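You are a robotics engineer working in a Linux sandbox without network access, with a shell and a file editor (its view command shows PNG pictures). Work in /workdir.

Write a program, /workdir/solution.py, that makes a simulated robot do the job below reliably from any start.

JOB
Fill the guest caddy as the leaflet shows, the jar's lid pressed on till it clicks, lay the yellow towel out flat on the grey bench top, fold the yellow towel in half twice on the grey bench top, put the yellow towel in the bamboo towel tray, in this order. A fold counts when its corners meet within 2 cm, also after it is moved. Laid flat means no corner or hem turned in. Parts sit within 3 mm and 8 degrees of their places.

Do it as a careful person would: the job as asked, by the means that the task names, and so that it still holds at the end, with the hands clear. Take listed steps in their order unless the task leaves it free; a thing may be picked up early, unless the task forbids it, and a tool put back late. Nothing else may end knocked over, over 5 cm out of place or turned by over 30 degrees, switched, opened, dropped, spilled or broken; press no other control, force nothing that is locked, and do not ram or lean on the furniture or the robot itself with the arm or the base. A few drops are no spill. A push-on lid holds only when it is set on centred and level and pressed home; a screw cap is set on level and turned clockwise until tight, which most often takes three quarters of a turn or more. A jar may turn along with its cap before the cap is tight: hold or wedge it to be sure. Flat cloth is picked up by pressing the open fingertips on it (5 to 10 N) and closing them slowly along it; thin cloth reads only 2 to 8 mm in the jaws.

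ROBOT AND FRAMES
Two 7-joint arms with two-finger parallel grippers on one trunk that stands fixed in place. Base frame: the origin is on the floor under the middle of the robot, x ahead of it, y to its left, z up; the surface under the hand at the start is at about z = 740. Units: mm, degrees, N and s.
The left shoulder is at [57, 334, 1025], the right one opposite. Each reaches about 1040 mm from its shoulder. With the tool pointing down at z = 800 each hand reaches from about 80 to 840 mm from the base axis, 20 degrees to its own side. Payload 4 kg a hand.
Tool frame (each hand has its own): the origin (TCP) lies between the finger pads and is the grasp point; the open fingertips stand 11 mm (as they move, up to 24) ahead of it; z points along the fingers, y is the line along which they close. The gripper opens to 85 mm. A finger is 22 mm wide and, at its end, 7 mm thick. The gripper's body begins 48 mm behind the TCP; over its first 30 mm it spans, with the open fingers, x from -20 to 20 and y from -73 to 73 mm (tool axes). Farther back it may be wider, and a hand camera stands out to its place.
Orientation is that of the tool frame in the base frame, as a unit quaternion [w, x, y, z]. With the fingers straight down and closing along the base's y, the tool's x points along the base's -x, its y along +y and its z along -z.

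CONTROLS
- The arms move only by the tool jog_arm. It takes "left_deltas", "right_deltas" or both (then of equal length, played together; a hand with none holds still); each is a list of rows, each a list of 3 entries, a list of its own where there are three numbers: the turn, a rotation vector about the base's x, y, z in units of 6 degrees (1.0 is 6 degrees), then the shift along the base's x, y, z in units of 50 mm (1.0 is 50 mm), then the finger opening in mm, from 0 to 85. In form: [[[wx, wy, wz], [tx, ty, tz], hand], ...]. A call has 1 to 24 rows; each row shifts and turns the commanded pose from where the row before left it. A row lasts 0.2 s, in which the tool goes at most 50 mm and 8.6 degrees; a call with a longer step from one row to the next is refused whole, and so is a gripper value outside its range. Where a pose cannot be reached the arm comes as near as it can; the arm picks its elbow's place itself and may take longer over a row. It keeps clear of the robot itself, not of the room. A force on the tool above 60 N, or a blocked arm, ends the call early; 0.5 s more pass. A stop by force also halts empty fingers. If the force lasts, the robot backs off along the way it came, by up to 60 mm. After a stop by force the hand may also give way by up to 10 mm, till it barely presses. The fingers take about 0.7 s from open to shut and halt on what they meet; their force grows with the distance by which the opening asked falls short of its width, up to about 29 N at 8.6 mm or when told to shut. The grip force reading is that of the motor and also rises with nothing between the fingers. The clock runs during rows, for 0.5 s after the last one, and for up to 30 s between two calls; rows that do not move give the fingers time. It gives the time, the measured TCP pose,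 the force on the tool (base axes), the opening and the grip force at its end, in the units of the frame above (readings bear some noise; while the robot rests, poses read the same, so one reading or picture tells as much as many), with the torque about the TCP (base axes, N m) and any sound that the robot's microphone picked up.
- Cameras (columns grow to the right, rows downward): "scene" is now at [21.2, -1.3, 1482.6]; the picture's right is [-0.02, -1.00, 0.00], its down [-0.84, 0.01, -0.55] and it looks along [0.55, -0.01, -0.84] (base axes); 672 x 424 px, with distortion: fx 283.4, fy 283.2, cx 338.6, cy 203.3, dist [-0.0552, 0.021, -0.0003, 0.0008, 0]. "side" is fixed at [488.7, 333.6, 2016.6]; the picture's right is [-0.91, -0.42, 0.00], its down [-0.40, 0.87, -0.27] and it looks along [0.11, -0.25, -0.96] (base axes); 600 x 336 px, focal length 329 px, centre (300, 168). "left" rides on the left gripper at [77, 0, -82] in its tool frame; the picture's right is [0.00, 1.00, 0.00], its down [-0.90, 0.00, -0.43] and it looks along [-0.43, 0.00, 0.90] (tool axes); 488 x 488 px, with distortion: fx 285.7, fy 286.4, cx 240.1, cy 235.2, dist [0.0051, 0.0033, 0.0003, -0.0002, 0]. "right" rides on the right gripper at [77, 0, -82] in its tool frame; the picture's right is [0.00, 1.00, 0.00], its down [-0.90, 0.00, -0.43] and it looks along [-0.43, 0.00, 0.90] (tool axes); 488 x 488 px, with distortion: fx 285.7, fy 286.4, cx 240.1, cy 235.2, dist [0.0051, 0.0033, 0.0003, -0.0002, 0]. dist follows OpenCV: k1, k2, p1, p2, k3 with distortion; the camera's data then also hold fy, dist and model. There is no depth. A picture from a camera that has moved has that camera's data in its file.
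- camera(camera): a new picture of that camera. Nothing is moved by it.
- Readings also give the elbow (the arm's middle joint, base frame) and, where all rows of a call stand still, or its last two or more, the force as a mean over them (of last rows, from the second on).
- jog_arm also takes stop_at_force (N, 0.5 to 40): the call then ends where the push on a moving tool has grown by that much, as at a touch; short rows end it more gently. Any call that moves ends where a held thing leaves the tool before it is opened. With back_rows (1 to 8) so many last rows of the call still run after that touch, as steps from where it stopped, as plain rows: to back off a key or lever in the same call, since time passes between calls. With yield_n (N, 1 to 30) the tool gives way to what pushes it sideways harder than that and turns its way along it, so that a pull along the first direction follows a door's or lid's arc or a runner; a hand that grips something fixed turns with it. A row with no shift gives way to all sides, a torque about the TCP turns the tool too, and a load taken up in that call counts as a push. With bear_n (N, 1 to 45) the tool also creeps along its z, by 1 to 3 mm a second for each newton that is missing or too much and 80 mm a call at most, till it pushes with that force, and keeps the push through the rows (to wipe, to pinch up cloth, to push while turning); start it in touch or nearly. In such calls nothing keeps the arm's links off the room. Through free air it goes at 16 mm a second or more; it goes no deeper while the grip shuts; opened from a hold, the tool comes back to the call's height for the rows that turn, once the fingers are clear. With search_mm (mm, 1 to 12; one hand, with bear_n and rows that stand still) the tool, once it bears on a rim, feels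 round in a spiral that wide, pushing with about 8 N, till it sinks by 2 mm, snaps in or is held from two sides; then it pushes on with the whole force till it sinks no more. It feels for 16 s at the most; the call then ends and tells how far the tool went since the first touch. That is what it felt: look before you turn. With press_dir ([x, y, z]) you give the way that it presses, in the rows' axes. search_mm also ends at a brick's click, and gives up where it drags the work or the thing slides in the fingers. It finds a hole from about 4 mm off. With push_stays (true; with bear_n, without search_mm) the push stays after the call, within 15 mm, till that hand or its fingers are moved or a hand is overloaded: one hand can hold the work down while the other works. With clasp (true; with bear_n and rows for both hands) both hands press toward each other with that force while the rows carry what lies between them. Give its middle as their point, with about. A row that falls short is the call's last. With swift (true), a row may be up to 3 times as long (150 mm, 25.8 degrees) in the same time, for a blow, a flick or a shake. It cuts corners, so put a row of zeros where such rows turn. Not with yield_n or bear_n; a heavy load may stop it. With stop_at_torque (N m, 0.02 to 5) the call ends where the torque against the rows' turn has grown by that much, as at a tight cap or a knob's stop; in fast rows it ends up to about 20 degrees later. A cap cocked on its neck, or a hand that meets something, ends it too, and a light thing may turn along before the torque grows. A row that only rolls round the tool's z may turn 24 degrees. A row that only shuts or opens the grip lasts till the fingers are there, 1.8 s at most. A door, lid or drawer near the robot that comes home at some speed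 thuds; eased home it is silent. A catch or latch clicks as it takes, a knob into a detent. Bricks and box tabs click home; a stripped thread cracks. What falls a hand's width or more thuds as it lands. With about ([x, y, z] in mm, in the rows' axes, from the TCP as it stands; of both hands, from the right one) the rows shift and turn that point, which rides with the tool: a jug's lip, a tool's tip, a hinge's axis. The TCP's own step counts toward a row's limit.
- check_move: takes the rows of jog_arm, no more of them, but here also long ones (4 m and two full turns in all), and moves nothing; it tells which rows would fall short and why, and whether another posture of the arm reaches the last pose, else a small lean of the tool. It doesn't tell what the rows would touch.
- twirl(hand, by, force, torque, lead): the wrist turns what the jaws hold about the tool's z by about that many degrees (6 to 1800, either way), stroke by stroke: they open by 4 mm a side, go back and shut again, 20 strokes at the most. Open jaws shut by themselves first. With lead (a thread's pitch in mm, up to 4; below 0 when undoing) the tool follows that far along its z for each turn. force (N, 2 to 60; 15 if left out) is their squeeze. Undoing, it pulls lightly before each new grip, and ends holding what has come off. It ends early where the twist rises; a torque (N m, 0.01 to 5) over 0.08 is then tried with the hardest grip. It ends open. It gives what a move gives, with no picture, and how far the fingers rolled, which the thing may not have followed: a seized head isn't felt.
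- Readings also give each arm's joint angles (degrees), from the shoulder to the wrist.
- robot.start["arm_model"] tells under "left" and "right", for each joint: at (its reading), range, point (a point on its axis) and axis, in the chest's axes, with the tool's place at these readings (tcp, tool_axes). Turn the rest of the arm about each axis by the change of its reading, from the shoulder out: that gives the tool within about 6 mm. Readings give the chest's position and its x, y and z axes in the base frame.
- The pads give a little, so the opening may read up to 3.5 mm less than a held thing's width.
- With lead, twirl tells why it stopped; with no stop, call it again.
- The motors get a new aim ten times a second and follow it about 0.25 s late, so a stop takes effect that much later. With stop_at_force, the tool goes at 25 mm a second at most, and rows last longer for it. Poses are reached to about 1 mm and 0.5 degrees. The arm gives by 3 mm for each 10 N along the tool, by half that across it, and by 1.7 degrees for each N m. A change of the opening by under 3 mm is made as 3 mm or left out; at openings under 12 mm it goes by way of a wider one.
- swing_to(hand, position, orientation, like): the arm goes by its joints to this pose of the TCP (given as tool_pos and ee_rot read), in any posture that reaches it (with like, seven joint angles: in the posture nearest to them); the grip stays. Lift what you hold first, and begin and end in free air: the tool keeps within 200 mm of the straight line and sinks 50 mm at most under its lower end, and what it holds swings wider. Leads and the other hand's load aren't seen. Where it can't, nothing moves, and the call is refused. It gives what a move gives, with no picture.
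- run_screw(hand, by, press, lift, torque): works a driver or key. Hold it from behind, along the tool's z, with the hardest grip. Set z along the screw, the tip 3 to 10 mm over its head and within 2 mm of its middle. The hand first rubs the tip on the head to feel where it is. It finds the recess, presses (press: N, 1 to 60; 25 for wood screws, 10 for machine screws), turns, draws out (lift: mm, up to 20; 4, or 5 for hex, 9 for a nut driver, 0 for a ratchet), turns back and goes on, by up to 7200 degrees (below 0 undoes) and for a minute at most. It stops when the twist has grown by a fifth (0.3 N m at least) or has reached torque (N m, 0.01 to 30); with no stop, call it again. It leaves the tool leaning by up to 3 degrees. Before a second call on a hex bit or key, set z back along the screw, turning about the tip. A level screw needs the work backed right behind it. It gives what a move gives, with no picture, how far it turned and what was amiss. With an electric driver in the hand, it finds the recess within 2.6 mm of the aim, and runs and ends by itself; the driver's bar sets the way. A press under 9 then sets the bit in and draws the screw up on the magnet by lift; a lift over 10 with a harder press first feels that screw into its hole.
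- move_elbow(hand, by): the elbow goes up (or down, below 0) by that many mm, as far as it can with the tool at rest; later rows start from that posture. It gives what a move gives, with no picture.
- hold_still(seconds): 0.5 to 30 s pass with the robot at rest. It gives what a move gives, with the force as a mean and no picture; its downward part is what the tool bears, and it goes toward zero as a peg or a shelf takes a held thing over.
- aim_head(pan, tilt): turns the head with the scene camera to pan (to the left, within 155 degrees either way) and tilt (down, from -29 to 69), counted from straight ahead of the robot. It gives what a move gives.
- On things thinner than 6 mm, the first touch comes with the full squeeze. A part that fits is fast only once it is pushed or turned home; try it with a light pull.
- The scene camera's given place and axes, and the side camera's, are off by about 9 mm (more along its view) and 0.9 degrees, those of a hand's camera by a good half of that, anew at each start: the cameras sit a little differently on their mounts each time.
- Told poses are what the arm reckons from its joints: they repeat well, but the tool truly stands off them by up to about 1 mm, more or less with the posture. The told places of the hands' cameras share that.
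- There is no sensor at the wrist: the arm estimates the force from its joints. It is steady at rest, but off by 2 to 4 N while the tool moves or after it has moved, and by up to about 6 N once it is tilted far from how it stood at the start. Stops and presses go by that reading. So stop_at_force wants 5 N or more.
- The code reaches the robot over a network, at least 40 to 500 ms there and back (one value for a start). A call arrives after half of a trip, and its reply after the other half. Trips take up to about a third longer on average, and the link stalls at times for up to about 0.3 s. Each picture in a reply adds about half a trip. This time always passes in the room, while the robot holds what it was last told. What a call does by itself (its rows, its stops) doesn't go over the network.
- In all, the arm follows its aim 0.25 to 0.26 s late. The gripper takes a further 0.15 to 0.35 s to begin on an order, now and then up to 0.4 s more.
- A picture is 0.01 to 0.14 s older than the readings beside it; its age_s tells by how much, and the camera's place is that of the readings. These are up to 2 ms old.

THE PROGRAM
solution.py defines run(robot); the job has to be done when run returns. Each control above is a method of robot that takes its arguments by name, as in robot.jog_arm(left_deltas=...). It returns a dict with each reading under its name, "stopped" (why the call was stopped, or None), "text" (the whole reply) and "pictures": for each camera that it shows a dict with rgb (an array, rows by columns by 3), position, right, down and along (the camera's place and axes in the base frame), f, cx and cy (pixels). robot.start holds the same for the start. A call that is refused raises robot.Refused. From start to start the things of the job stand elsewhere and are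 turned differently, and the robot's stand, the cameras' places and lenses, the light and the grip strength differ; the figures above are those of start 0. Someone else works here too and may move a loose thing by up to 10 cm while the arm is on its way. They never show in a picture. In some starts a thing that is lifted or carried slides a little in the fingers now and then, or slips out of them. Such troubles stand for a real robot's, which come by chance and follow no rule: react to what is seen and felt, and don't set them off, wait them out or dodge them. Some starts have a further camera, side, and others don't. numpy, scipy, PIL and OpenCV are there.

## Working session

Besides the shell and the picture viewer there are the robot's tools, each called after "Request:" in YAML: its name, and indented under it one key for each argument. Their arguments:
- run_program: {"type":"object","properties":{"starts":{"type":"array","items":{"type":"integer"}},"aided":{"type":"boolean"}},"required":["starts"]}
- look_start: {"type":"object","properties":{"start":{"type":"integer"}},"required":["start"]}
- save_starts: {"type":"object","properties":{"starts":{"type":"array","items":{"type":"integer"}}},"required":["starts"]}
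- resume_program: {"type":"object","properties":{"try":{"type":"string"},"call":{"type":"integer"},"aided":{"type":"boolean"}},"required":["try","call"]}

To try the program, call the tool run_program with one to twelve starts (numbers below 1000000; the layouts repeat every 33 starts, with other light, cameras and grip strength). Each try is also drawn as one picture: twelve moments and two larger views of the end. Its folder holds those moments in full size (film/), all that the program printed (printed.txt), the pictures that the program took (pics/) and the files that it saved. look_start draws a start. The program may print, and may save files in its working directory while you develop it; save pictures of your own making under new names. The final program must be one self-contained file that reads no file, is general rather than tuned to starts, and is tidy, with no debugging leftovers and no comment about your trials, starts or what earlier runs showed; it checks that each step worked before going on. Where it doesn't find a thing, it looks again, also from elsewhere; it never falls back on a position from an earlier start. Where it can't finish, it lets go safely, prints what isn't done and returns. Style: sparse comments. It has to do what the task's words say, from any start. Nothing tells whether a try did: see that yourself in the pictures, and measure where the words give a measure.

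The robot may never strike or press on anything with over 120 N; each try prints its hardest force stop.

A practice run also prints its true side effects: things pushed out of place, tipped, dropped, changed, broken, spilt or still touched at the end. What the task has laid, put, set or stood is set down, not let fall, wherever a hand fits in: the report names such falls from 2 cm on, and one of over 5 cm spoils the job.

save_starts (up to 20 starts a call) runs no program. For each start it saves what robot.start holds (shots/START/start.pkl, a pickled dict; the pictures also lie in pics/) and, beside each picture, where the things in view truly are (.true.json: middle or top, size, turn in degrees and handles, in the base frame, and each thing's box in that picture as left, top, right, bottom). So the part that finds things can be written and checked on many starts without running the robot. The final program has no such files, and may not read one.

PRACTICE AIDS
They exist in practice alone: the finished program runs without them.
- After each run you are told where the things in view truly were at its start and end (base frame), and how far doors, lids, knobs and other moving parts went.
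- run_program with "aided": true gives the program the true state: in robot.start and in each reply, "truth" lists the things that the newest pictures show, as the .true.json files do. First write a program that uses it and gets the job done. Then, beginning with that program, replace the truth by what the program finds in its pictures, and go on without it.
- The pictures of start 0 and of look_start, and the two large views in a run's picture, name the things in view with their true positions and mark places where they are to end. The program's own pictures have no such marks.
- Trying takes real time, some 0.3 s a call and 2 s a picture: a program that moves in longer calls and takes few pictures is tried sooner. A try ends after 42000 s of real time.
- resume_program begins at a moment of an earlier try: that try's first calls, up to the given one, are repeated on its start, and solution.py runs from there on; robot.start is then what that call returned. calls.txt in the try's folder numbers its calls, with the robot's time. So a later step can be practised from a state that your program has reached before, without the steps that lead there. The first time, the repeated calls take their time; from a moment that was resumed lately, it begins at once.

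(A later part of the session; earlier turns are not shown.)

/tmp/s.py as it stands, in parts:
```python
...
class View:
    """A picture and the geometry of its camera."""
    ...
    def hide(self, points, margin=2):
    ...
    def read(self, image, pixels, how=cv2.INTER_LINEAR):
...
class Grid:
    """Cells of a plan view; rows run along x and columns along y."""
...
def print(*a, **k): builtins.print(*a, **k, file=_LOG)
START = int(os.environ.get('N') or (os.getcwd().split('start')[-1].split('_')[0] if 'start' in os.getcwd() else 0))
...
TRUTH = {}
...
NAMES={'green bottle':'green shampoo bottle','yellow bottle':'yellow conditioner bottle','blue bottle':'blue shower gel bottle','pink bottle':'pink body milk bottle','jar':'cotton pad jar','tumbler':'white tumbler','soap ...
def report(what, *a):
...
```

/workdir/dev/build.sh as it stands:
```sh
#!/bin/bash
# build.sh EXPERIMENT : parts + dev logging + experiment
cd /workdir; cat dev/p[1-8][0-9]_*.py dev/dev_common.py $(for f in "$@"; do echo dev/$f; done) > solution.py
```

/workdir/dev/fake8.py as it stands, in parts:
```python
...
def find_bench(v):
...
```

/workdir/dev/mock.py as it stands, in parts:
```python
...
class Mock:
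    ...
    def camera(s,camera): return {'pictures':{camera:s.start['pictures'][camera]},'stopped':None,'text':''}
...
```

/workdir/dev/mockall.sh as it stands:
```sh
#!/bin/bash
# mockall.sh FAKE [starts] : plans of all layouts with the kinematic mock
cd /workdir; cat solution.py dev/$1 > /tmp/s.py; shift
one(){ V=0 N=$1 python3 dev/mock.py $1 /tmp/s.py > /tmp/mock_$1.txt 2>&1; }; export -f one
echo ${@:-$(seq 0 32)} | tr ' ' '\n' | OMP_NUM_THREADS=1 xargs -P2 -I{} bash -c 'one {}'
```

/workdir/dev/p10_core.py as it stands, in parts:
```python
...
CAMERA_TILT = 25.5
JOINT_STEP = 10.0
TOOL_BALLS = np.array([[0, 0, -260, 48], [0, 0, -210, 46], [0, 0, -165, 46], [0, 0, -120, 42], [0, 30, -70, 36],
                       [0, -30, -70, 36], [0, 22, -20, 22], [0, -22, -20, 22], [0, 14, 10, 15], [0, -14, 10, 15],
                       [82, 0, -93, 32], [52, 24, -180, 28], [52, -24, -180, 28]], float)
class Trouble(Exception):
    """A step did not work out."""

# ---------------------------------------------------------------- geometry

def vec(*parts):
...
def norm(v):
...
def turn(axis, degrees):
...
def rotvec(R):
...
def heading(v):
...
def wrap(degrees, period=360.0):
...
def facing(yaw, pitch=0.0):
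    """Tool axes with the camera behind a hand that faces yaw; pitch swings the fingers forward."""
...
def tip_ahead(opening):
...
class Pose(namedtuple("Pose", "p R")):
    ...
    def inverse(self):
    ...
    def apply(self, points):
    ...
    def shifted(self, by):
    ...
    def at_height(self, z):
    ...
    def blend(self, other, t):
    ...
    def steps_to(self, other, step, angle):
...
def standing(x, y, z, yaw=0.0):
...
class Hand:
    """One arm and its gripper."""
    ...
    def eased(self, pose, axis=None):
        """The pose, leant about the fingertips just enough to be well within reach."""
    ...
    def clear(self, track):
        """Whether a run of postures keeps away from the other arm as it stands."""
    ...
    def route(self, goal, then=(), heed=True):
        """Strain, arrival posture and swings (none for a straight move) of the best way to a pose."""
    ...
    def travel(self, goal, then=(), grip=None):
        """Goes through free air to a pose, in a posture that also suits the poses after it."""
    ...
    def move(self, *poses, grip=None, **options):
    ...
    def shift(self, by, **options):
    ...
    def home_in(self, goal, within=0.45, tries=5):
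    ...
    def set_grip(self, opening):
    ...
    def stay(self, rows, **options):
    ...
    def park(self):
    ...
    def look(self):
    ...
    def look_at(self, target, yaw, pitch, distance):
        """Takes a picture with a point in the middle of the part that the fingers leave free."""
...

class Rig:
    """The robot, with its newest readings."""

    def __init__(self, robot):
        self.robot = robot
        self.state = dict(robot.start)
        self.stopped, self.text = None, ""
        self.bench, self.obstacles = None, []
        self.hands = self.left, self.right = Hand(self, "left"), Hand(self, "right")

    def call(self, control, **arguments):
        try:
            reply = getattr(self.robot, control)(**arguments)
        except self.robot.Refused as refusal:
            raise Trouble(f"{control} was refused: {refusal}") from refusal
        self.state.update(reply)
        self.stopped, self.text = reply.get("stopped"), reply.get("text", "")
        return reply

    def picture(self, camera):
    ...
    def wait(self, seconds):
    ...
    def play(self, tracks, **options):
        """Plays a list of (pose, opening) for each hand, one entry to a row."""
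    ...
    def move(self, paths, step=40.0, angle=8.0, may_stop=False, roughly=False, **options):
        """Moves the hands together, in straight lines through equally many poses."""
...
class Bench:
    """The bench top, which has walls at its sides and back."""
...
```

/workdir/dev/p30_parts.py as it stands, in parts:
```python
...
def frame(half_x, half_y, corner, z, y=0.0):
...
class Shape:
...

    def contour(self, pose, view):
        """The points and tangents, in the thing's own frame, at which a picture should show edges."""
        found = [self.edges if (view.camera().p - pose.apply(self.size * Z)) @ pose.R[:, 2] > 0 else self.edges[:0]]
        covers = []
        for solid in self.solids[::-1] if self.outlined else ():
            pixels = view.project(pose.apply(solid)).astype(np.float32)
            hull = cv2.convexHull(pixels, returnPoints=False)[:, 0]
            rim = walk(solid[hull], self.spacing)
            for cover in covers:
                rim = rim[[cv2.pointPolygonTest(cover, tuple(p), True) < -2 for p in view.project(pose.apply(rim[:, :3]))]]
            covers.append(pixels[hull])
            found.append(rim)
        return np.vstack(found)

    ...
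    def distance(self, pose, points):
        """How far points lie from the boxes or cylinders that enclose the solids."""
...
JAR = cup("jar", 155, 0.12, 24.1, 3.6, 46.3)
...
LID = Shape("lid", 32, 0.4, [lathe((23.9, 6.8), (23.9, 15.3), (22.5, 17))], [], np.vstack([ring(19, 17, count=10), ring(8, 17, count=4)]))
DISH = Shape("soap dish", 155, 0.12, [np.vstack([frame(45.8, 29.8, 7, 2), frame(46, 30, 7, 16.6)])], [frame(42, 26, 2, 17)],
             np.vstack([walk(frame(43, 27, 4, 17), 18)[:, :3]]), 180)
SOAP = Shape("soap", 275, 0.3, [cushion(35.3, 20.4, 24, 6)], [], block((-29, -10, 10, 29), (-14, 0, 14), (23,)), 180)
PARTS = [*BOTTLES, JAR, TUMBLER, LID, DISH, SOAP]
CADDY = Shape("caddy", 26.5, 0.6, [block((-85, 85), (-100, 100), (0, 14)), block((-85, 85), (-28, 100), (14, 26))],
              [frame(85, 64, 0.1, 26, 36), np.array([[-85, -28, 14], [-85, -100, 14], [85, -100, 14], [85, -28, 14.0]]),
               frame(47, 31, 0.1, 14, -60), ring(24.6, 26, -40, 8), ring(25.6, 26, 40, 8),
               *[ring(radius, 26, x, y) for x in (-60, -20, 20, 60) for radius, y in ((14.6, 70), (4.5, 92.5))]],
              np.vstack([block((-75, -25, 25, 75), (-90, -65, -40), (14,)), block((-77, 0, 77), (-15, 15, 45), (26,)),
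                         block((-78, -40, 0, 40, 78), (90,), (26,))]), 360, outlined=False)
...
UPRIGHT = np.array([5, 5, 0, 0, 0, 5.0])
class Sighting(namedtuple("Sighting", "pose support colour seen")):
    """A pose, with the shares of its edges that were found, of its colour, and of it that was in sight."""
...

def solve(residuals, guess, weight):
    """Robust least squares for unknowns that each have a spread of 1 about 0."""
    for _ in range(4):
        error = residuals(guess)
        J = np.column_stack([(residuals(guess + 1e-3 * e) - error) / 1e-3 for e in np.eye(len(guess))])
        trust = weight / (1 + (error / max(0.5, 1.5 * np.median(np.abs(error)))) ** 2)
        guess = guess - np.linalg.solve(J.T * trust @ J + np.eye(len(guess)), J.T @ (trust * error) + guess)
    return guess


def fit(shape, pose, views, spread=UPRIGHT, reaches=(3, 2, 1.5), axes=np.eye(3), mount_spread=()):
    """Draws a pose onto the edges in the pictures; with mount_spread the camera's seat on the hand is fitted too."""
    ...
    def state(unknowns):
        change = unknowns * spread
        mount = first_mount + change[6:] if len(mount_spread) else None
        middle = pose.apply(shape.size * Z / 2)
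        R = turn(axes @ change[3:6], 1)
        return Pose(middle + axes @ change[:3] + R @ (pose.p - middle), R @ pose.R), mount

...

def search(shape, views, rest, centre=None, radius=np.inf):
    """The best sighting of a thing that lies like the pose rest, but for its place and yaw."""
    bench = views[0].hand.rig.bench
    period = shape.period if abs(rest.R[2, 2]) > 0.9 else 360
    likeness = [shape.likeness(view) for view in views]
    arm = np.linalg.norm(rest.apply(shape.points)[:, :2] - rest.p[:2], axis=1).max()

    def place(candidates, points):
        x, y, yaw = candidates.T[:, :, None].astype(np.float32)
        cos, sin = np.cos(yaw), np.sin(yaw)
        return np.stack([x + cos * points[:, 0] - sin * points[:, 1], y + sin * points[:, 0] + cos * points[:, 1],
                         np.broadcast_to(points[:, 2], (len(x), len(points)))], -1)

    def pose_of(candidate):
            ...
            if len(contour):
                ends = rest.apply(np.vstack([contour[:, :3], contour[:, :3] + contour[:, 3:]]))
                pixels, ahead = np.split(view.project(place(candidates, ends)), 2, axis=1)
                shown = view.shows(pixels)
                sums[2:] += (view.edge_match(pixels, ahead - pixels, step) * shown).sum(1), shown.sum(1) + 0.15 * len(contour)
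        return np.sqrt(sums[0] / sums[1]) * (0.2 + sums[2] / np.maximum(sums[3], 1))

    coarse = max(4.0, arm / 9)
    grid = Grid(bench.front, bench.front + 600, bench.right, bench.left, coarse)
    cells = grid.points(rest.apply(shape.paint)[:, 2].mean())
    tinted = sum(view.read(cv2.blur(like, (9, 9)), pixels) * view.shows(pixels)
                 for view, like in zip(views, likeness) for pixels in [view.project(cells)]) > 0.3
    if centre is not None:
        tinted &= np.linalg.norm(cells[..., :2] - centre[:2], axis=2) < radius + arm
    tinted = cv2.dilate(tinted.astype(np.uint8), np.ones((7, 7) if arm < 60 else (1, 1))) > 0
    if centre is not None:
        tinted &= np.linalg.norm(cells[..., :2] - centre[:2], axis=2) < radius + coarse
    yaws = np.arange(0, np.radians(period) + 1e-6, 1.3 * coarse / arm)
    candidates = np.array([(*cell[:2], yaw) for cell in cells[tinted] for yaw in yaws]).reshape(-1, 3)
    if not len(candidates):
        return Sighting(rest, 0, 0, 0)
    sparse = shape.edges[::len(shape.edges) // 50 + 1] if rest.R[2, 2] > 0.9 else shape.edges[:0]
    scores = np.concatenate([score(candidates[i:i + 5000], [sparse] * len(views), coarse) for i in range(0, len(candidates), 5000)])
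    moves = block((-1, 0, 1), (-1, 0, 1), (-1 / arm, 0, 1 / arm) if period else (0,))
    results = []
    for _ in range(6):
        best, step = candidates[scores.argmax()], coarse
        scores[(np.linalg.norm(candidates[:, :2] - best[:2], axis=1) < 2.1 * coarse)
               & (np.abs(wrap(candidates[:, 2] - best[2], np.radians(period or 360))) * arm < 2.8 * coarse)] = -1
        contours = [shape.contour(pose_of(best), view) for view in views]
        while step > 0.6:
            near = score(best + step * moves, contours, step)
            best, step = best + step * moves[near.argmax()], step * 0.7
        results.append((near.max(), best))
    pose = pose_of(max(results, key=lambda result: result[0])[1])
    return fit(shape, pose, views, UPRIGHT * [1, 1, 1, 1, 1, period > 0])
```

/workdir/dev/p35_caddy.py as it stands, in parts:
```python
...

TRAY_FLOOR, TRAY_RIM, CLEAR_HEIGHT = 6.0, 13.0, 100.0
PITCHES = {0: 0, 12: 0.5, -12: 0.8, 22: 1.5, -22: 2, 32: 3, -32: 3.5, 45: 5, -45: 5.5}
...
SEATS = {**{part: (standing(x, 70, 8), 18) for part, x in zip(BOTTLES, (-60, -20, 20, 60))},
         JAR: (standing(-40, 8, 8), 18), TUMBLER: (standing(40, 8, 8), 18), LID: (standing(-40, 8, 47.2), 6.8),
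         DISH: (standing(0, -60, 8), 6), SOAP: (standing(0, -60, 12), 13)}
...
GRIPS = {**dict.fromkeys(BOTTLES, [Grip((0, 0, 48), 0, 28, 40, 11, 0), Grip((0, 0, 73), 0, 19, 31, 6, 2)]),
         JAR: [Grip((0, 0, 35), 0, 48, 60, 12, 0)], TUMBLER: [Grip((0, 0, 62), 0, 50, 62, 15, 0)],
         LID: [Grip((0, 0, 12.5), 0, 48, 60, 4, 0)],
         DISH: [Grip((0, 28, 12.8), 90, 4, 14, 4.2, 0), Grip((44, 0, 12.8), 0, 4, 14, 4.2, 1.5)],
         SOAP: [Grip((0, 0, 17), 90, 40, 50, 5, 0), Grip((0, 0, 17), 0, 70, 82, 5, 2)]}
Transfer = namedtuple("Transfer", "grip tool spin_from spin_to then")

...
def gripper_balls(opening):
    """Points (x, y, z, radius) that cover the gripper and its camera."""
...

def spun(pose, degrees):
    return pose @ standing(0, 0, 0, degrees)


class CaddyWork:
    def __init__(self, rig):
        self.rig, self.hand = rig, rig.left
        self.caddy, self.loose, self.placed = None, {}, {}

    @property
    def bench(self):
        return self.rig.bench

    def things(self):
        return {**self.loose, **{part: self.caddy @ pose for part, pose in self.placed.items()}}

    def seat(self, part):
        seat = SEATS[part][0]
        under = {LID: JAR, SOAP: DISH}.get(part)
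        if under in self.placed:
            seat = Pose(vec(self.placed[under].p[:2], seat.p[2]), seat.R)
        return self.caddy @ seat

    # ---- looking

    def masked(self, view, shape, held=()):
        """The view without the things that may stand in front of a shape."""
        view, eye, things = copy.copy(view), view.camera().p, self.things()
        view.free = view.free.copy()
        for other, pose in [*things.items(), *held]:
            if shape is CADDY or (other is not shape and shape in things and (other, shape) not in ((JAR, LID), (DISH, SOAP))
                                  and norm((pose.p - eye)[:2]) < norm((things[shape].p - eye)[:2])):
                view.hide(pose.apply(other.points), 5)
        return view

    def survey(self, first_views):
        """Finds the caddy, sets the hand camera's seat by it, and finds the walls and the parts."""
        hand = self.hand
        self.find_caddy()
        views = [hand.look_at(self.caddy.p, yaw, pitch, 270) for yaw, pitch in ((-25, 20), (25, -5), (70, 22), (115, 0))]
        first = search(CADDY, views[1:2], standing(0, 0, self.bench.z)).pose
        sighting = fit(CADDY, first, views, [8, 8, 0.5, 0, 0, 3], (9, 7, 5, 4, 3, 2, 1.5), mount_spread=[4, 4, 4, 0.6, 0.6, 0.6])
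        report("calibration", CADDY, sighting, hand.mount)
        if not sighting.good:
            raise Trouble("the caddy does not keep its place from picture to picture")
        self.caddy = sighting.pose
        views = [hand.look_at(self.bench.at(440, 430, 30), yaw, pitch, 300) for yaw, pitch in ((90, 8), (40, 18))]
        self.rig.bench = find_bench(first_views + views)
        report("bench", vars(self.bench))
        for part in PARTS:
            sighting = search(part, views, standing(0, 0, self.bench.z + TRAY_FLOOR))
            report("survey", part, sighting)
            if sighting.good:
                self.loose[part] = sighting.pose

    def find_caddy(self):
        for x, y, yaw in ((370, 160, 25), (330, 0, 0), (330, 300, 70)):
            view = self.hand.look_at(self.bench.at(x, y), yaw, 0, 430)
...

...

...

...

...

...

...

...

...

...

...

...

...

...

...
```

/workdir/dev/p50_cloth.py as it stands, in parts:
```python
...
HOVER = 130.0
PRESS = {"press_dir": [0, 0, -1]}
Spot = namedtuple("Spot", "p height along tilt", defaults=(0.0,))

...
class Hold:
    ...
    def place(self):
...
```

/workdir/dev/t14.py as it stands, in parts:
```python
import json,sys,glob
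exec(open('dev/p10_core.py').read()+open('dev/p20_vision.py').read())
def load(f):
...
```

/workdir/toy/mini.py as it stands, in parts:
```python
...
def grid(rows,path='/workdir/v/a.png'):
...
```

```bash
cd /workdir/dev; cp p35_caddy.py old6_p35.py; cp p30_parts.py old6_p30.py; cp p55_towel.py old6_p55.py; python3 - <<'E'
import re
s=open('p30_parts.py').read()
s=s.replace('''def search(shape, views, rest, centre=None, radius=np.inf):
    """The best sighting of a thing that lies like the pose rest, but for its place and yaw."""''','''def search(shape, views, rest, centre=None, radius=np.inf, taken=()):
    """The best sighting of a thing that lies like the pose rest, but for its place and yaw, and not where others are."""''')
s=s.replace("arm = np.linalg.norm(rest.apply(shape.points)[:, :2] - rest.p[:2], axis=1).max()","arm = np.linalg.norm(rest.apply(shape.points)[:, :2], axis=1).max()")
s=s.replace("grid = Grid(bench.front, bench.front + 600, bench.right, bench.left, coarse)","grid = Grid(bench.front, bench.front + 575, bench.right, bench.left, coarse)")
s=s.replace('''    yaws = np.arange(0, np.radians(period)''','''    for other, pose in taken:
        tinted &= other.distance(pose, grid.points(other.middle(pose)[2]).reshape(-1, 3)).reshape(grid.shape) > 10
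    yaws = np.arange(0, np.radians(period)''')
s=s.replace('''    pose = pose_of(max(results, key=lambda result: result[0])[1])
    return fit(shape, pose, views, UPRIGHT * [1, 1, 1, 1, 1, period > 0])
''','''    return best_of(fit(shape, pose_of(best), views, UPRIGHT * [1, 1, 1, 1, 1, period > 0])
                   for _, best in sorted(results, key=lambda result: -result[0])[:3])
''')
s=s.replace('''def solve(residuals''','''def best_of(sightings):
    return max(sightings, key=lambda sighting: sighting.merit)


def solve(residuals''')
s=s.replace('''    def contour(self, pose, view):''','''    def middle(self, pose):
        return pose.apply(self.size * Z / 2)

    def contour(self, pose, view):''')
s=s.replace("middle = pose.apply(shape.size * Z / 2)","middle = shape.middle(pose)")
s+='''

def calibrate(hand, caddy, manners, spread):
    """Fits the camera's seat on a hand to pictures of the caddy from several sides; gives the caddy's pose."""
    views = [hand.look_at(caddy.p, yaw, pitch, 275) for yaw, pitch in manners]
    first = search(CADDY, views[1:2], standing(0, 0, caddy.p[2])).pose
    sighting = fit(CADDY, first if spread > 1 or first.steps_to(caddy, 15, 5) > 1 else caddy, views, [spread, spread, 0, 0, 0, spread / 2],
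                   (9, 7, 5, 4, 3, 2, 1.5), mount_spread=[3.5, 3.5, 7, 0.6, 0.6, 0.6])
    report("calibration", CADDY, sighting, hand.mount)
    if sighting.support < 0.72:
        hand.mount = np.zeros(6)
        raise Trouble("the caddy does not keep its place from picture to picture")
    return sighting.pose
'''
open('p30_parts.py','w').write(s)

s=open('p10_core.py').read()
s=s.replace('''        self.stopped, self.text = None, ""
''','''        self.stopped, self.sounds = None, []
''')
s=s.replace('''        self.stopped, self.text = reply.get("stopped"), reply.get("text", "")
''','''        self.stopped = reply.get("stopped")
        if reply.get("heard"):
            self.sounds.append(str(reply["heard"]))
''')
s=s.replace('''class Rig:
''','''class Rig:
''')
s=s.replace('''# ---------------------------------------------------------------- geometry
''','''def persist(step, tries, mend=lambda: None):
    """Repeats a step till it works, mending things after each failure."""
    for left in reversed(range(tries)):
        try:
            return step()
        except Trouble as trouble:
            report("Trouble", trouble)
            mend()
            if not left:
                raise


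# ---------------------------------------------------------------- geometry
''')
open('p10_core.py','w').write(s)

s=open('p35_caddy.py').read()
head=s[:s.index('class CaddyWork')]
head=head.replace('''def spun(pose, degrees):''','''def upright(pose):
    return pose.R[2, 2] > 0.8


def spun(pose, degrees):''').replace('TRAY_FLOOR, TRAY_RIM, CLEAR_HEIGHT = 6.0, 13.0, 100.0','TRAY_FLOOR, CLEAR_HEIGHT = 6.0, 100.0').replace('"grip tool spin_from spin_to then"','"grip tool goal spin_from spin_to then"')
body='''class CaddyWork:
    def __init__(self, rig):
        self.rig, self.hand = rig, rig.left
        self.caddy, self.loose, self.placed, self.last_seen = None, {}, {}, {}

    @property
    def bench(self):
        return self.rig.bench

    def things(self):
        return {**self.loose, **{part: self.caddy @ pose for part, pose in self.placed.items()}}

    def seat(self, part):
        seat, under = SEATS[part][0], {LID: JAR, SOAP: DISH}.get(part)
        if under in self.placed:
            seat = Pose(vec(self.placed[under].p[:2], seat.p[2]), seat.R)
        return self.caddy @ seat

    def seated(self, part, pose):
        seat = self.seat(part)
        return (norm((pose.p - seat.p)[:2]) < 2.4 and abs(pose.p[2] - seat.p[2]) < 3 and pose.R[2, 2] > 0.997
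                and (not part.period or abs(wrap(pose.yaw - seat.yaw, part.period)) < 5))

    # ---- looking

    def masked(self, view, shape, held=()):
        """The view without the things that may stand in front of a shape."""
        view, eye, things = copy.copy(view), view.camera().p, self.things()
        view.free = view.free.copy()
        for other, pose in [*things.items(), *held]:
            if shape is CADDY or (other is not shape and shape in things and (other, shape) not in ((JAR, LID), (DISH, SOAP))
                                  and norm((pose.p - eye)[:2]) < norm((things[shape].p - eye)[:2])):
                view.hide(pose.apply(other.points), 5)
        return view

    def twins(self, part):
        return [(other, pose) for other, pose in self.things().items() if other is not part and other.hue == part.hue]

    def find_caddy(self):
        for x, y, yaw in ((370, 160, 25), (330, 0, 0), (330, 300, 70)):
            view = self.hand.look_at(self.bench.at(x, y), yaw, 0, 430)
            if self.caddy and self.check_caddy(view):
                return
            sighting = search(CADDY, [view], standing(0, 0, self.bench.z))
            report("find", CADDY, sighting)
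            if sighting.good:
                self.caddy = sighting.pose
                return
        raise Trouble("the caddy was not found")

    def calibrate(self):
        """Sets the seats of both hand cameras by the empty caddy."""
        left, right = self.rig.hands
        right.park()
        self.find_caddy()
        self.caddy = calibrate(left, self.caddy, ((-25, 20), (25, -5), (70, 22), (115, 0)), 8)
        left.park()
        calibrate(right, self.caddy, ((20, 20), (65, 32), (100, 12)), 0.7)
        right.park()

    def survey(self):
        views = [self.hand.look_at(self.bench.at(440, 430, 30), yaw, pitch, 300) for yaw, pitch in ((90, 8), (40, 18))]
        self.rig.resurvey(views)
        for part in sorted(PARTS, key=lambda part: -part.reach):
            sighting = search(part, views, standing(0, 0, self.bench.z + TRAY_FLOOR), taken=self.twins(part))
            report("survey", part, sighting)
            if sighting.merit > 0.6:
                self.loose[part] = sighting.pose

    def sight(self, part, views, centre=None, radius=np.inf):
        """Finds a part that may stand, lie or lean anywhere."""
        def at(height, *region):
            rests = [standing(0, 0, self.bench.z + height)]
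            if part.size[2] > 40:
                rests.append(Pose(vec(-part.size[2] / 2, 0, self.bench.z + height + part.size[0]), turn(Y, 90)))
            return [search(part, views, rest, *region, self.twins(part)) for rest in rests]

        sightings = at(0, centre, radius) + at(TRAY_FLOOR, centre, radius)
        if centre is None or norm((centre - self.caddy.p)[:2]) < CADDY.reach + radius:
            for height in {14, 26, SEATS[part][0].p[2]}:
                sightings += at(height, *((self.caddy.p, CADDY.reach) if centre is None else (centre, radius)))
        sightings.sort(key=lambda sighting: -sighting.merit)
        free = best_of(fit(part, sighting.pose, views, [4, 4, 6, 8, 8, 8], (9, 7, 5, 4, 3, 2, 1.5)) for sighting in sightings[:3])
        report("level", part, sightings[0], sightings[0].pose.R[:, 2])
        report("free", part, free, free.pose.R[:, 2])
        return free if free.merit > sightings[0].merit + 0.07 else sightings[0]

    def find_part(self, part):
        """Looks for a part round where it last was, then all over the bench."""
        def look_round(target, manners, distance):
            target = np.clip(vec(target[:2], self.bench.z + 20), self.bench.at(60, -380), self.bench.at(520, 470, 20))
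            return [self.hand.look_at(target, yaw, pitch, distance) for yaw, pitch in manners]

        targets = [self.bench.at(*place) for place in ((430, 420), (370, 180), (150, 380), (150, 80), (400, -120))]
        for target in [self.last_seen[part]] * (part in self.last_seen) + targets:
            sighting = self.sight(part, look_round(target, ((80, 8), (20, 8)), 340))
            if sighting.merit > 0.42:
                centre = part.middle(sighting.pose)
                sighting = self.sight(part, look_round(centre, ((-10, 20), (50, 0), (105, 20)), 250), centre, 25)
                if sighting.merit > 0.58:
                    self.loose[part] = sighting.pose
                    return
        raise Trouble(f"the {part.name} was not found")

    def check_caddy(self, view, held=()):
        """Takes up the caddy's place from a picture; false if it is not to be seen there."""
        hidden = self.masked(view, CADDY, held)
        sighting = fit(CADDY, self.caddy, [hidden], [1, 1, 0, 0, 0, 0.7])
        moved = fit(CADDY, self.caddy, [hidden], [8, 8, 0, 0, 0, 4], (14, 10, 7, 5, 3, 2, 1.5))
        report("caddy", CADDY, sighting, sighting.pose.p - self.caddy.p, round(moved.support, 2), moved.pose.p - self.caddy.p)
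        if moved.support > sighting.support + 0.05:
            sighting = moved
        if sighting.support < 0.6:
            before, self.caddy = self.caddy, search(CADDY, [view], standing(0, 0, self.bench.z), self.caddy.p, 150).pose
            sighting = fit(CADDY, self.caddy, [self.masked(view, CADDY, held)])
            self.caddy = before
            report("caddy again", CADDY, sighting)
        if sighting.support < 0.6 or sighting.seen < 0.12:
            return False
        if sighting.seen > 0.36 or sighting.pose.steps_to(self.caddy, 2.5, 1.5) > 1:
            self.caddy = sighting.pose
        return True

    def confirm(self, part):
        """Looks whether a part sits in its place."""
        yaw = np.clip(wrap(self.hand.pose.yaw + 135) + 45, -20, 110)
        for yaw in (yaw, yaw + 70 * np.sign(45.5 - yaw)):
            view = self.hand.look_at(self.caddy.p + 25 * Z, yaw, 8, 250)
            self.placed[part] = self.caddy.inverse() @ self.seat(part)
            if self.check_caddy(view):
                sighting = fit(part, self.seat(part), [self.masked(view, part)], [2, 2, 0, 0, 0, 2 * bool(part.period)], (5, 4, 3, 2, 1.5))
                report("placed", part, sighting, self.caddy.inverse().apply(sighting.pose.p) - SEATS[part][0].p)
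                if sighting.good and self.seated(part, sighting.pose):
                    self.placed[part] = self.placed[part].blend(self.caddy.inverse() @ sighting.pose, 0.5)
                    return
        del self.placed[part]
        raise Trouble(f"the {part.name} is not in its place")

    # ---- planning

    def clearance(self, tool, opening, part, floor):
        balls = gripper_balls(opening)
        points, radii = tool.apply(balls[:, :3]), balls[:, 3]
        gaps = [self.bench.room(points) - 5, points[:, 2] - floor, CADDY.distance(self.caddy, points)]
        gaps += [other.distance(pose, points) for other, pose in self.things().items()
                 if other is not part and norm((pose.p - tool.p)[:2]) < 180]
        gaps = np.min(gaps, axis=0) - radii
        return gaps.min(), gaps[points[:, 2] > points[:, 2].min() + 14].min()

    def lifted(self, tool, pose):
        return tool.shifted(Z * (self.bench.z + CLEAR_HEIGHT + 25 * (not upright(pose)) - pose.p[2]))

    def free_spot(self, part):
        others = [(CADDY, self.caddy), *[thing for thing in self.things().items() if thing[0] is not part]]
        spots = np.array([self.bench.at(x, y) for x in (170, 120) for y in (330, 270, 390)])
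        room = np.min([shape.distance(pose, spots) for shape, pose in others], axis=0)
        return standing(*spots[np.minimum(room, 150).argmax()])

    def plan(self, part):
        """The grip and the turns about the part's axis that best suit both ends of its way."""
        hand, source = self.hand, self.loose[part]
        goal = self.seat(part) if upright(source) else self.free_spot(part)
        floor = min(source.p[2], source.apply(part.points)[:, 2].min()) + 1

        def options(pose, tool, grip, floor):
            for spin in range(0, 360, part.period or 15):
                down = spun(pose, spin) @ tool
                wrists = [at.apply([0, 0, -hand.chain.lengths[2]]) for at in (down, self.lifted(down, pose))]
                span = max(norm(wrist - hand.chain.shoulder) for wrist in wrists)
                room = self.bench.room(wrists[0]) - 46
                if span < 722 and room > 15 and down.R[2, 2] < -0.5:
                    tips, rest = self.clearance(down, grip.opening, part, floor)
                    if tips > (-3 if part is SOAP else 0.5) and rest > 2:
                        yield max(0, span - 685) / 10 + max(0, 12 - rest) / 2.5 + max(0, 60 - room) / 15, spin, down

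        ranked = []
        for grip, side, pitch in itertools.product(GRIPS[part], (90, -90) if part is DISH else (90,), PITCHES):
            R = facing(grip.closing + side, pitch)
            beyond = (grip.room - 11 * abs(R[2, 0])) / -R[2, 2]
            tool = Pose(grip.point + (beyond - tip_ahead(grip.width)) * R[:, 2], R)
            ends = list(options(goal, tool, grip, self.bench.z))
            for a, b in itertools.product(options(source, tool, grip, floor) if ends else (), ends):
                turning = norm(rotvec(b[2].R @ a[2].R.T))
                aside = norm((b[2].apply([60, 0, 0]) - self.caddy.p)[:2]) * upright(source)
                cost = grip.cost + PITCHES[pitch] * max(1, 8 / grip.room) + a[0] + b[0] + turning / 120 + aside / 100
                if turning < 165:
                    ranked.append((cost + norm(rotvec(a[2].R @ hand.pose.R.T)) / 200, grip, tool, a, b))
        best, chosen = np.inf, None
        for tried, (cost, grip, tool, a, b) in enumerate(sorted(ranked, key=lambda entry: entry[0])[:150]):
            if cost >= best or (chosen and tried > 25):
                break
            then = [a[2], self.lifted(a[2], source), self.lifted(b[2], goal), b[2]]
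            strain = hand.route(then[1], then)[0]
            if strain < 10 and cost + strain < best:
                best, chosen = cost + strain, Transfer(grip, tool, goal, a[1], b[1], then)
                note = (round(cost, 1), round(strain, 1), grip.point, 'pitch', round(np.degrees(np.arccos(-tool.R[2, 2]))), 'yaw', round(wrap(a[2].yaw + 180)), round(wrap(b[2].yaw + 180)), tried)
        if chosen is None:
            raise Trouble(f"there is no way to take the {part.name}")
        report("plan", part.name, note)
        return chosen

    # ---- handling

    def holding(self, grip):
        return max(1.5, grip.width - 5) < self.hand.opening < grip.width + 3

    def rise(self):
        pose = self.hand.pose
        self.hand.move(pose.at_height(max(pose.p[2], self.bench.z + CLEAR_HEIGHT + 35)), may_stop=True, roughly=True)

    def let_go(self, grip):
        self.hand.set_grip(grip.opening)
        self.rise()

    def take(self, part):
        """Grips a part; gives the chosen transfer and the part's pose in the tool frame."""
        hand = self.hand
        for _ in range(3):
            before = self.loose[part]
            middle = self.last_seen[part] = part.middle(before)
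            transfer = self.plan(part)
            hand.travel(transfer.then[1], transfer.then, grip=85)
            sighting = search(part, [self.masked(hand.look(), part)], before.shifted(-middle * [1, 1, 0]), middle, 8)
            report("hover", part, sighting, sighting.pose.p - before.p)
            if not sighting.good:
                raise Trouble(f"the {part.name} is not where it was")
            spin = heading(sighting.pose.R.T @ before.R[:, 0])
            self.loose[part] = pose = spun(sighting.pose, spin - wrap(spin, part.period or 1e-6))
            if pose.steps_to(before, 6, 5) < 1:
                break
        else:
            raise Trouble(f"the {part.name} does not keep its place")
        down = spun(pose, transfer.spin_from) @ transfer.tool
        top = pose.apply(part.points)[:, 2].max() - pose.apply(transfer.grip.point)[2]
        hand.move(down.shifted(Z * max(25, top + 22)), grip=transfer.grip.opening)
        hand.move(down, step=5, stop_at_force=10)
        if self.rig.stopped:
            raise Trouble(f"something is in the way at the {part.name}")
        hand.home_in(down, 0.6, 2)
        hand.set_grip(0)
        report("grip", part.name, hand.opening, (hand.pose.p - down.p))
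        if not self.holding(transfer.grip):
            self.let_go(transfer.grip)
            raise Trouble(f"the {part.name} was missed")
        # The pads centre the part between them and leave it where it was along them.
        held, ideal = hand.pose.inverse() @ spun(pose, transfer.spin_from), transfer.tool.inverse()
        return transfer, Pose(vec(held.p[0], ideal.p[1], held.p[2]), ideal.R)

    def gauge(self, part, held, view):
        """How a part really sits in the fingers."""
        tool = self.hand.pose
        steady = fit(part, tool @ held, [view], [0.6, 0.6, 0.5, 0.15, 0.4, 0.4], axes=tool.R)
        slid = fit(part, tool @ held, [view], [3, 0.7, 5, 0.2, 5, 0.7], (12, 9, 6, 4, 3, 2, 1.5), tool.R)
        for name, s in (("gauge", steady), ("gauge wide", slid)):
            report(name, part, s, (tool.inverse() @ s.pose).p - held.p, rotvec((tool.inverse() @ s.pose).R @ held.R.T))
        return tool.inverse() @ (slid if slid.support > steady.support + 0.12 else steady).pose

    def insert(self, part, transfer, held):
        """Carries the held part over its place, looks, and lowers it in."""
        hand, depth = self.hand, SEATS[part][1]
        for _ in range(4):
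            seat = spun(self.seat(part), transfer.spin_to)
            hand.move(self.lifted(seat @ held.inverse(), seat), step=30)
            view = hand.look()
            if not self.holding(transfer.grip):
                raise Trouble(f"the {part.name} slipped out")
            held = self.gauge(part, held, view)
            if not self.check_caddy(view, [(part, hand.pose @ held)]):
                raise Trouble("the caddy is not where it was")
            if norm(self.seat(part).p - seat.p) > 6:
                continue
            home = spun(self.seat(part), transfer.spin_to) @ held.inverse()
            above = home.shifted(Z * (depth + 4))
            hand.move(above, step=20)
            hand.home_in(above, 0.35)
            hand.move(home.shifted(-2 * Z), step=2.5, stop_at_force=6)
            report("insert", part.name, hand.pose.p - home.p, hand.force, bool(self.rig.stopped))
            if 3.5 < hand.pose.p[2] - home.p[2] < depth + 4 and part is not SOAP:
                hand.stay(2, bear_n=8, search_mm=4, **PRESS)
                report("search", part.name, hand.pose.p - home.p, hand.force)
            if hand.pose.p[2] - home.p[2] < max(3.5, depth / 2.5):
                return
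            hand.move(self.lifted(hand.pose, seat))
        raise Trouble(f"the {part.name} does not go in")

    def set_down(self, tool, pose):
        self.hand.move(self.lifted(tool, pose), step=25)
        self.hand.move(tool.shifted(18 * Z), step=20)
        self.hand.move(tool.shifted(-6 * Z), step=3, stop_at_force=6)

    def put(self, part):
        """Brings a standing part to its place, or stands a lying one up."""
        hand = self.hand
        transfer, held = self.take(part)
        source, down = self.loose.pop(part), hand.pose
        try:
            hand.move(self.lifted(down, source), step=25)
            if upright(source):
                self.insert(part, transfer, held)
            else:
                self.set_down(spun(transfer.goal, transfer.spin_to) @ held.inverse(), transfer.goal)
                self.loose[part] = transfer.goal
        except Trouble:
            self.rig.wait(1)
            if self.holding(transfer.grip):
                self.rise()
                self.set_down(down, source)
            raise
        finally:
            self.last_seen[part] = hand.pose.apply([0, 0, 20])
            self.let_go(transfer.grip)

    def press_lid(self):
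        """Pushes on the middle of the lid with shut fingers till it clicks."""
        hand, top = self.hand, self.things()[LID].apply(LID.size * Z)
        options = [Pose(top - 24 * Z * -1, facing(yaw)) for yaw in range(-90, 181, 15)]
        options = [hand.eased(pose) for pose in options if self.clearance(pose, 0, LID, self.bench.z)[1] > 4]
        options.sort(key=lambda pose: norm(rotvec(pose.R @ hand.pose.R.T)))
        down = next((pose for pose in options if hand.route(pose.shifted(70 * Z), [pose])[0] < 6), None)
        if down is None:
            raise Trouble("there is no way to press the lid")
        hand.travel(down.shifted(70 * Z), [down], grip=0)
        hand.move(down.shifted(8 * Z), step=20)
        hand.home_in(down.shifted(8 * Z), 0.7, 2)
        hand.move(down.shifted(-4 * Z), step=3, stop_at_force=6)
        report("touch", hand.pose.p - down.p, hand.force)
        for force in (20, 33, 45):
            if not self.clicked():
                hand.stay(6, bear_n=force, push_stays=True, **PRESS)
                report("press", force, hand.pose.p - down.p, hand.force, self.rig.sounds)
        if not self.clicked():
            hand.shift(-2.5 * Z, may_stop=True)
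            report("press more", hand.pose.p - down.p, hand.force, self.rig.sounds)
        self.rise()
        if not self.clicked():
            del self.placed[LID]
            raise Trouble("the lid did not click")

    def clicked(self):
        return any("snap" in sound or "click" in sound for sound in self.rig.sounds)

    def fit_part(self, part):
        if part not in self.loose:
            self.find_part(part)
        if part is LID and not self.clicked() or not self.seated(part, self.loose[part]):
            self.put(part)
        if part in self.loose and not self.seated(part, self.loose[part]):
            self.put(part)
        self.loose.pop(part, None)
        self.confirm(part)
        if part is LID and not self.clicked():
            self.press_lid()
            self.confirm(part)

    def fill(self):
        def mend():
            self.loose.pop(part, None)
            self.placed.pop(part, None)
            self.rise()
            self.find_caddy()

        persist(self.calibrate, 3)
        self.survey()
        for part in PARTS:
            self.rig.sounds.clear()
            persist(lambda: self.fit_part(part), 5, mend)
'''
body=body.replace("Pose(top - 24 * Z * -1, facing(yaw))","Pose(top + 24 * Z, facing(yaw))")
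open('p35_caddy.py','w').write(head+body)

s=open('p50_cloth.py').read()
s=s.replace('PRESS = {"press_dir": [0, 0, -1]}\n','')
open('p50_cloth.py','w').write(s)
s=open('p10_core.py').read()
s=s.replace('JOINT_STEP = 10.0\n','JOINT_STEP = 10.0\nPRESS = {"press_dir": [0, 0, -1]}\n')
s=s.replace('''        self.bench, self.obstacles = None, []
        self.hands = self.left, self.right = Hand(self, "left"), Hand(self, "right")
''','''        self.hands = self.left, self.right = Hand(self, "left"), Hand(self, "right")
        self.views = [View(picture) for name, picture in self.state["pictures"].items() if name not in ("left", "right")]
        self.bench, self.obstacles = find_bench(self.views), []

    def resurvey(self, views):
        self.views += views
        self.bench = find_bench(self.views, self.bench)
        report("bench", vars(self.bench))
''')
open('p10_core.py','w').write(s)
E
cat fake8.py mock.py | cut -c1-220; grep -h -o "'heard': [^}]*" ../runs/*/log.txt | sort | uniq -c
```

```text
def _true(sh):
    t=TRUTH[NAMES[sh.name]]; return standing(*t['centre'][:2],t['foot_top_z'][0],t['yaw'] if sh.period else 0)
def search(sh,*a,**k): return Sighting(_true(sh),1,1,1)
def fit(sh,pose,*a,**k): return Sighting(pose,1,1,1)
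def find_bench(v):
    b=TRUTH['grey bench top']['top']; return Bench(b[0]-390,b[1]+570,740.)
_take=CaddyWork.take
_sg=Hand.set_grip
def _set(h,o):
    _sg(h,o)
    if o==0: h.rig.state['left_opening']=W[0]
Hand.set_grip=_set
_plan=CaddyWork.plan; W=[0]
def _p(s,part):
    t=_plan(s,part); W[0]=t.grip.width; return t
CaddyWork.plan=_p
for f in __import__('glob').glob(f'/workdir/shots/{START}/pics/*.true.json'):
    for t in __import__('json').load(open(f))['things']: TRUTH[t['name']]=t
import pickle,json,glob,sys,time
class Mock:
    class Refused(Exception): pass
    def __init__(s,i,ns):
        s.ns=ns; s.start=pickle.load(open(f'/workdir/shots/{i}/start.pkl','rb')); T={}
        for f in glob.glob(f'/workdir/shots/{i}/pics/*.true.json'):
            for t in json.load(open(f))['things']: T[t['name']]=t
        s.start['truth']=list(T.values()); np=ns['np']
        s.st={k:v for k,v in s.start.items() if k not in('arm_model','pictures')}
        s.ch={h:ns['Chain'](s.start['arm_model'][h],np.array(s.start['chest position'])) for h in('left','right')}
        s.q={h:np.array(s.start['arm_model'][h]['at']) for h in s.ch}
    def rep(s):
        for h in s.ch:
            p=s.ch[h].forward(s.q[h])[0]; x,y,z,w=s.ns['Rotation'].from_matrix(p.R).as_quat()
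            s.st.update({h+'_tool_pos':list(p.p),h+'_ee_rot':[w,x,y,z],h+'_joint angles':list(s.q[h])})
        s.st['text']=''; return dict(s.st,pictures={})
    def jog_arm(s,**k):
        np=s.ns['np']
        for h in s.ch:
            rows=k.get(h+'_deltas')
            if not rows: continue
            assert len(rows)<=24
            p=s.ch[h].forward(s.q[h])[0]; worst=99
            for w,t,g in rows:
                k3=3 if k.get('swift') else 1; assert np.linalg.norm(w)*6<=8.6*k3 and np.linalg.norm(t)<=1.0001*k3
                p=s.ns['Pose'](p.p+50*np.array(t),s.ns['turn'](w,6)@p.R)
                s.q[h],e=s.ch[h].settle(s.q[h],p,10); worst=min(worst,s.ch[h].margin(s.q[h]) if e<3 else -99)
            if worst<3: print('   !!!!! LIMIT',h,worst)
            s.st[h+'_opening']=max(g,3.5)
        gap=s.ns['apart'](*[s.ch[h].body(s.q[h]) for h in s.ch])
        if gap<25: print('   !!!!! ARMS',round(gap))
        return s.rep()
    def swing_to(s,hand,position,orientation,like):
        s.q[hand]=s.ns['np'].array(like); return s.rep()
    def hold_still(s,seconds): return s.rep()
    def camera(s,camera): return {'pictures':{camera:s.start['pictures'][camera]},'stopped':None,'text':''}
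if __name__=='__main__':
    ns={}; exec(compile(open(sys.argv[2] if len(sys.argv)>2 else '/workdir/solution.py').read(),'solution.py','exec'),ns)
    t=time.time(); ns['run'](Mock(int(sys.argv[1]),ns)); print(time.time()-t)
      9 'heard': 'snap'
```

```bash
cd /workdir/dev; python3 - <<'E'
s=open('p30_parts.py').read()
s=s.replace("def calibrate(hand, caddy, manners, spread):","def calibrate(hand, caddy, manners):")
s=s.replace('''    sighting = fit(CADDY, first if spread > 1 or first.steps_to(caddy, 15, 5) > 1 else caddy, views, [spread, spread, 0, 0, 0, spread / 2],
                   (9, 7, 5, 4, 3, 2, 1.5), mount_spread=[3.5, 3.5, 7, 0.6, 0.6, 0.6])''','''    sighting = fit(CADDY, first, views, [8, 8, 0, 0, 0, 3], (9, 7, 5, 4, 3, 2, 1.5), mount_spread=[3.5, 3.5, 7, 0.6, 0.6, 0.6])''')
open('p30_parts.py','w').write(s)
s=open('p35_caddy.py').read()
s=s.replace("(115, 0)), 8)","(115, 0)))").replace("(100, 12)), 0.7)","(100, 12)))")
s=s.replace('''        options = [Pose(top + 24 * Z, facing(yaw)) for yaw in range(-90, 181, 15)]
        options = [hand.eased(pose) for pose in options if self.clearance(pose, 0, LID, self.bench.z)[1] > 4]
        options.sort(key=lambda pose: norm(rotvec(pose.R @ hand.pose.R.T)))
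''','''        options = sorted((hand.eased(Pose(top + 24 * Z, facing(yaw))) for yaw in range(-90, 181, 15)),
                         key=lambda pose: norm(rotvec(pose.R @ hand.pose.R.T)))
''')
open('p35_caddy.py','w').write(s)
s=open('p10_core.py').read()
s=s.replace('''    def resurvey(self, views):''','''    def leave_walls(self):
        for hand in self.hands:
            if self.bench.room(hand.pose.p) < 120:
                hand.shift(hand.side * Y * (self.bench.room(hand.pose.p) - 120))

    def resurvey(self, views):''')
open('p10_core.py','w').write(s)
E
cat > x8.py <<'E'
DROPS={}
def inject(w):
    if START not in DROPS: return
    name,frac=DROPS[START]; ins=w.insert; done=[]
    def insert(part,transfer,held):
        if part.name==name and not done:
            done.append(1); h=w.hand; seat=spun(w.seat(part),transfer.spin_to); goal=w.lifted(seat@held.inverse(),seat); a=h.pose
            n=int(a.steps_to(goal,30,7))+2
            w.rig.play({h:[(a.blend(goal,(i+1)/n),0 if i+3<frac*n else transfer.grip.width+12) for i in range(min(n,int(frac*n)+2))]}); h.set_grip(0); print('INJECTED drop')
            raise Trouble('dropped')
        ins(part,transfer,held)
    w.insert=insert
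def caddy_score():
    c=TRUTH[NAMES['caddy']]; cp=standing(*c['centre'][:2],740,c['yaw']); out=[]
    for part in PARTS:
        t=TRUTH[NAMES[part.name]]; d=cp.inverse().apply(t['centre'])-part.middle(SEATS[part][0])
        dy=wrap(t['yaw']-c['yaw'],180) if part.period else 0
        if norm(d[:2])>2.2 or abs(d[2])>1.6 or t['tilt']>3 or abs(dy)>4: out.append((part.name,d.round(1),t['tilt'],dy))
    print('SCORE caddy t',RIG[0].state['time_s'],out or 'all in')
RIG=[]
def do_caddy(robot):
    rig=Rig(robot); RIG.append(rig); b=TRUTH['grey bench top']['top']; print('true bench',b[0]-390,b[1]+570,vars(rig.bench)); rig.leave_walls()
    w=CaddyWork(rig); inject(w)
    try: w.fill()
    except Trouble as e: print('GAVE UP',e)
    rig.picture('left'); caddy_score(); return w
@guarded
def run(robot): do_caddy(robot)
CAP=560
E
cat > fake8.py <<'E'
def _true(sh):
    t=TRUTH[NAMES[sh.name]]; return standing(*t['centre'][:2],t['foot_top_z'][0],t['yaw'] if sh.period else 0)
LYING={int(k):v for k,v in [a.split(':') for a in os.environ.get('LY','').split()]}
def search(sh,views,rest,centre=None,*a,**k):
    if centre is not None and sh is not CADDY: return Sighting(rest.shifted(centre*[1,1,0]),1,1,1)
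    if sh.size[2]>40 and os.environ.get('LY2'):
        r=np.random.default_rng(START+int(sh.hue)); b=RIG[0].bench
        return Sighting(standing(*b.at(r.uniform(120,260),r.uniform(150,480))[:2],0,r.uniform(0,360))@Pose(vec(-sh.size[2]/2,0,740+sh.size[0]),turn(Y,90)),1,1,1) if sh.name==os.environ['LY2'] else Sighting(_true(sh),1,1,1)
    return Sighting(_true(sh),1,1,1)
def fit(sh,pose,*a,**k): return Sighting(pose,1,1,1)
def find_bench(*v):
    b=TRUTH['grey bench top']['top']; return Bench(b[0]-390,b[1]+570,740.)
_sg=Hand.set_grip
def _set(h,o):
    _sg(h,o)
    if o==0: h.rig.state['left_opening']=W[0]
Hand.set_grip=_set
CaddyWork.holding=lambda s,g: True
CaddyWork.clicked=lambda s: s.hand.pose.p[2]<830 or getattr(s,'_c',0) 
_pl=CaddyWork.press_lid
def _pl2(s): s._c=0; CaddyWork.clicked=lambda s: True; _pl(s)
CaddyWork.press_lid=_pl2
_plan=CaddyWork.plan; W=[0]
def _p(s,part):
    t=_plan(s,part); W[0]=t.grip.width; return t
CaddyWork.plan=_p
E
sed -i 's/^def caddy_score():/def caddy_score():/' x8.py; ./build.sh x8.py; for n in "tumbler" "pink bottle" jar; do LY2="$n" ./mockall.sh fake8.py 0 16 30 5; echo $n; grep -E "LIMIT|ARMS|plan $n|Error|Trouble|GAVE|line " /tmp/mock_{0,16,30,5}.txt | cut -c1-150; done; tail -n 1 /tmp/mock_0.txt
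```

```text
tumbler
/tmp/mock_0.txt:  > plan tumbler (6.6, 2.3, (0, 0, 62), 'pitch', 45, 'yaw', -118, 165, 3)
/tmp/mock_0.txt:  > plan tumbler (1.1, 0.2, (0, 0, 62), 'pitch', 0, 'yaw', -75, -68, 9)
/tmp/mock_16.txt:  > Trouble there is no way to take the tumbler
/tmp/mock_16.txt:  > plan tumbler (1.8, 0.0, (0, 0, 62), 'pitch', 12, 'yaw', 105, 113, 0)
/tmp/mock_30.txt:  > plan tumbler (6.7, 8.6, (0, 0, 62), 'pitch', 45, 'yaw', -133, 165, 65)
/tmp/mock_30.txt:  > plan tumbler (1.1, 2.0, (0, 0, 62), 'pitch', 0, 'yaw', -120, -109, 0)
/tmp/mock_5.txt:  > plan tumbler (4.8, 1.7, (0, 0, 62), 'pitch', 32, 'yaw', -38, -135, 23)
/tmp/mock_5.txt:  > plan tumbler (0.9, 2.9, (0, 0, 62), 'pitch', 0, 'yaw', -180, -172, 2)
pink bottle
/tmp/mock_0.txt:  > plan pink bottle (4.5, 3.1, (0, 0, 48), 'pitch', 32, 'yaw', -72, -135, 3)
/tmp/mock_0.txt:  > plan pink bottle (0.8, 0.0, (0, 0, 48), 'pitch', 0, 'yaw', -120, -113, 0)
/tmp/mock_16.txt:  > plan pink bottle (6.4, 9.6, (0, 0, 48), 'pitch', 45, 'yaw', -134, -135, 21)
/tmp/mock_16.txt:  > plan pink bottle (2.5, 0.0, (0, 0, 48), 'pitch', 12, 'yaw', 45, -7, 15)
/tmp/mock_30.txt:  > plan pink bottle (9.2, 6.5, (0, 0, 48), 'pitch', 45, 'yaw', 45, 90, 6)
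/tmp/mock_30.txt:  > plan pink bottle (1.6, 1.4, (0, 0, 48), 'pitch', 0, 'yaw', 105, 116, 15)
/tmp/mock_5.txt:  > plan pink bottle (11.1, 1.5, (0, 0, 73), 'pitch', 45, 'yaw', 70, 135, 8)
/tmp/mock_5.txt:  > plan pink bottle (1.2, 4.1, (0, 0, 48), 'pitch', 0, 'yaw', -105, -97, 0)
jar
/tmp/mock_0.txt:  > Trouble there is no way to take the jar
/tmp/mock_0.txt:  > plan jar (0.8, 0.0, (0, 0, 35), 'pitch', 0, 'yaw', 105, 112, 0)
/tmp/mock_16.txt:  > Trouble there is no way to take the jar
/tmp/mock_16.txt:  > plan jar (0.6, 0.0, (0, 0, 35), 'pitch', 0, 'yaw', 105, 113, 0)
/tmp/mock_30.txt:  > Trouble there is no way to take the jar
/tmp/mock_30.txt:  > plan jar (0.7, 0.0, (0, 0, 35), 'pitch', 0, 'yaw', 75, 71, 0)
/tmp/mock_5.txt:  > Trouble there is no way to take the jar
/tmp/mock_5.txt:  > plan jar (0.8, 0.0, (0, 0, 35), 'pitch', 0, 'yaw', 120, 128, 0)
8.290618419647217
```

```bash
cd /workdir; wc -l solution.py; tail -n 12 solution.py | cut -c1-140
```

```text
2034 solution.py
        if norm(d[:2])>2.2 or abs(d[2])>1.6 or t['tilt']>3 or abs(dy)>4: out.append((part.name,d.round(1),t['tilt'],dy))
    print('SCORE caddy t',RIG[0].state['time_s'],out or 'all in')
RIG=[]
def do_caddy(robot):
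    rig=Rig(robot); RIG.append(rig); b=TRUTH['grey bench top']['top']; print('true bench',b[0]-390,b[1]+570,vars(rig.bench)); rig.leave_wall
    w=CaddyWork(rig); inject(w)
    try: w.fill()
    except Trouble as e: print('GAVE UP',e)
    rig.picture('left'); caddy_score(); return w
@guarded
def run(robot): do_caddy(robot)
CAP=560
```

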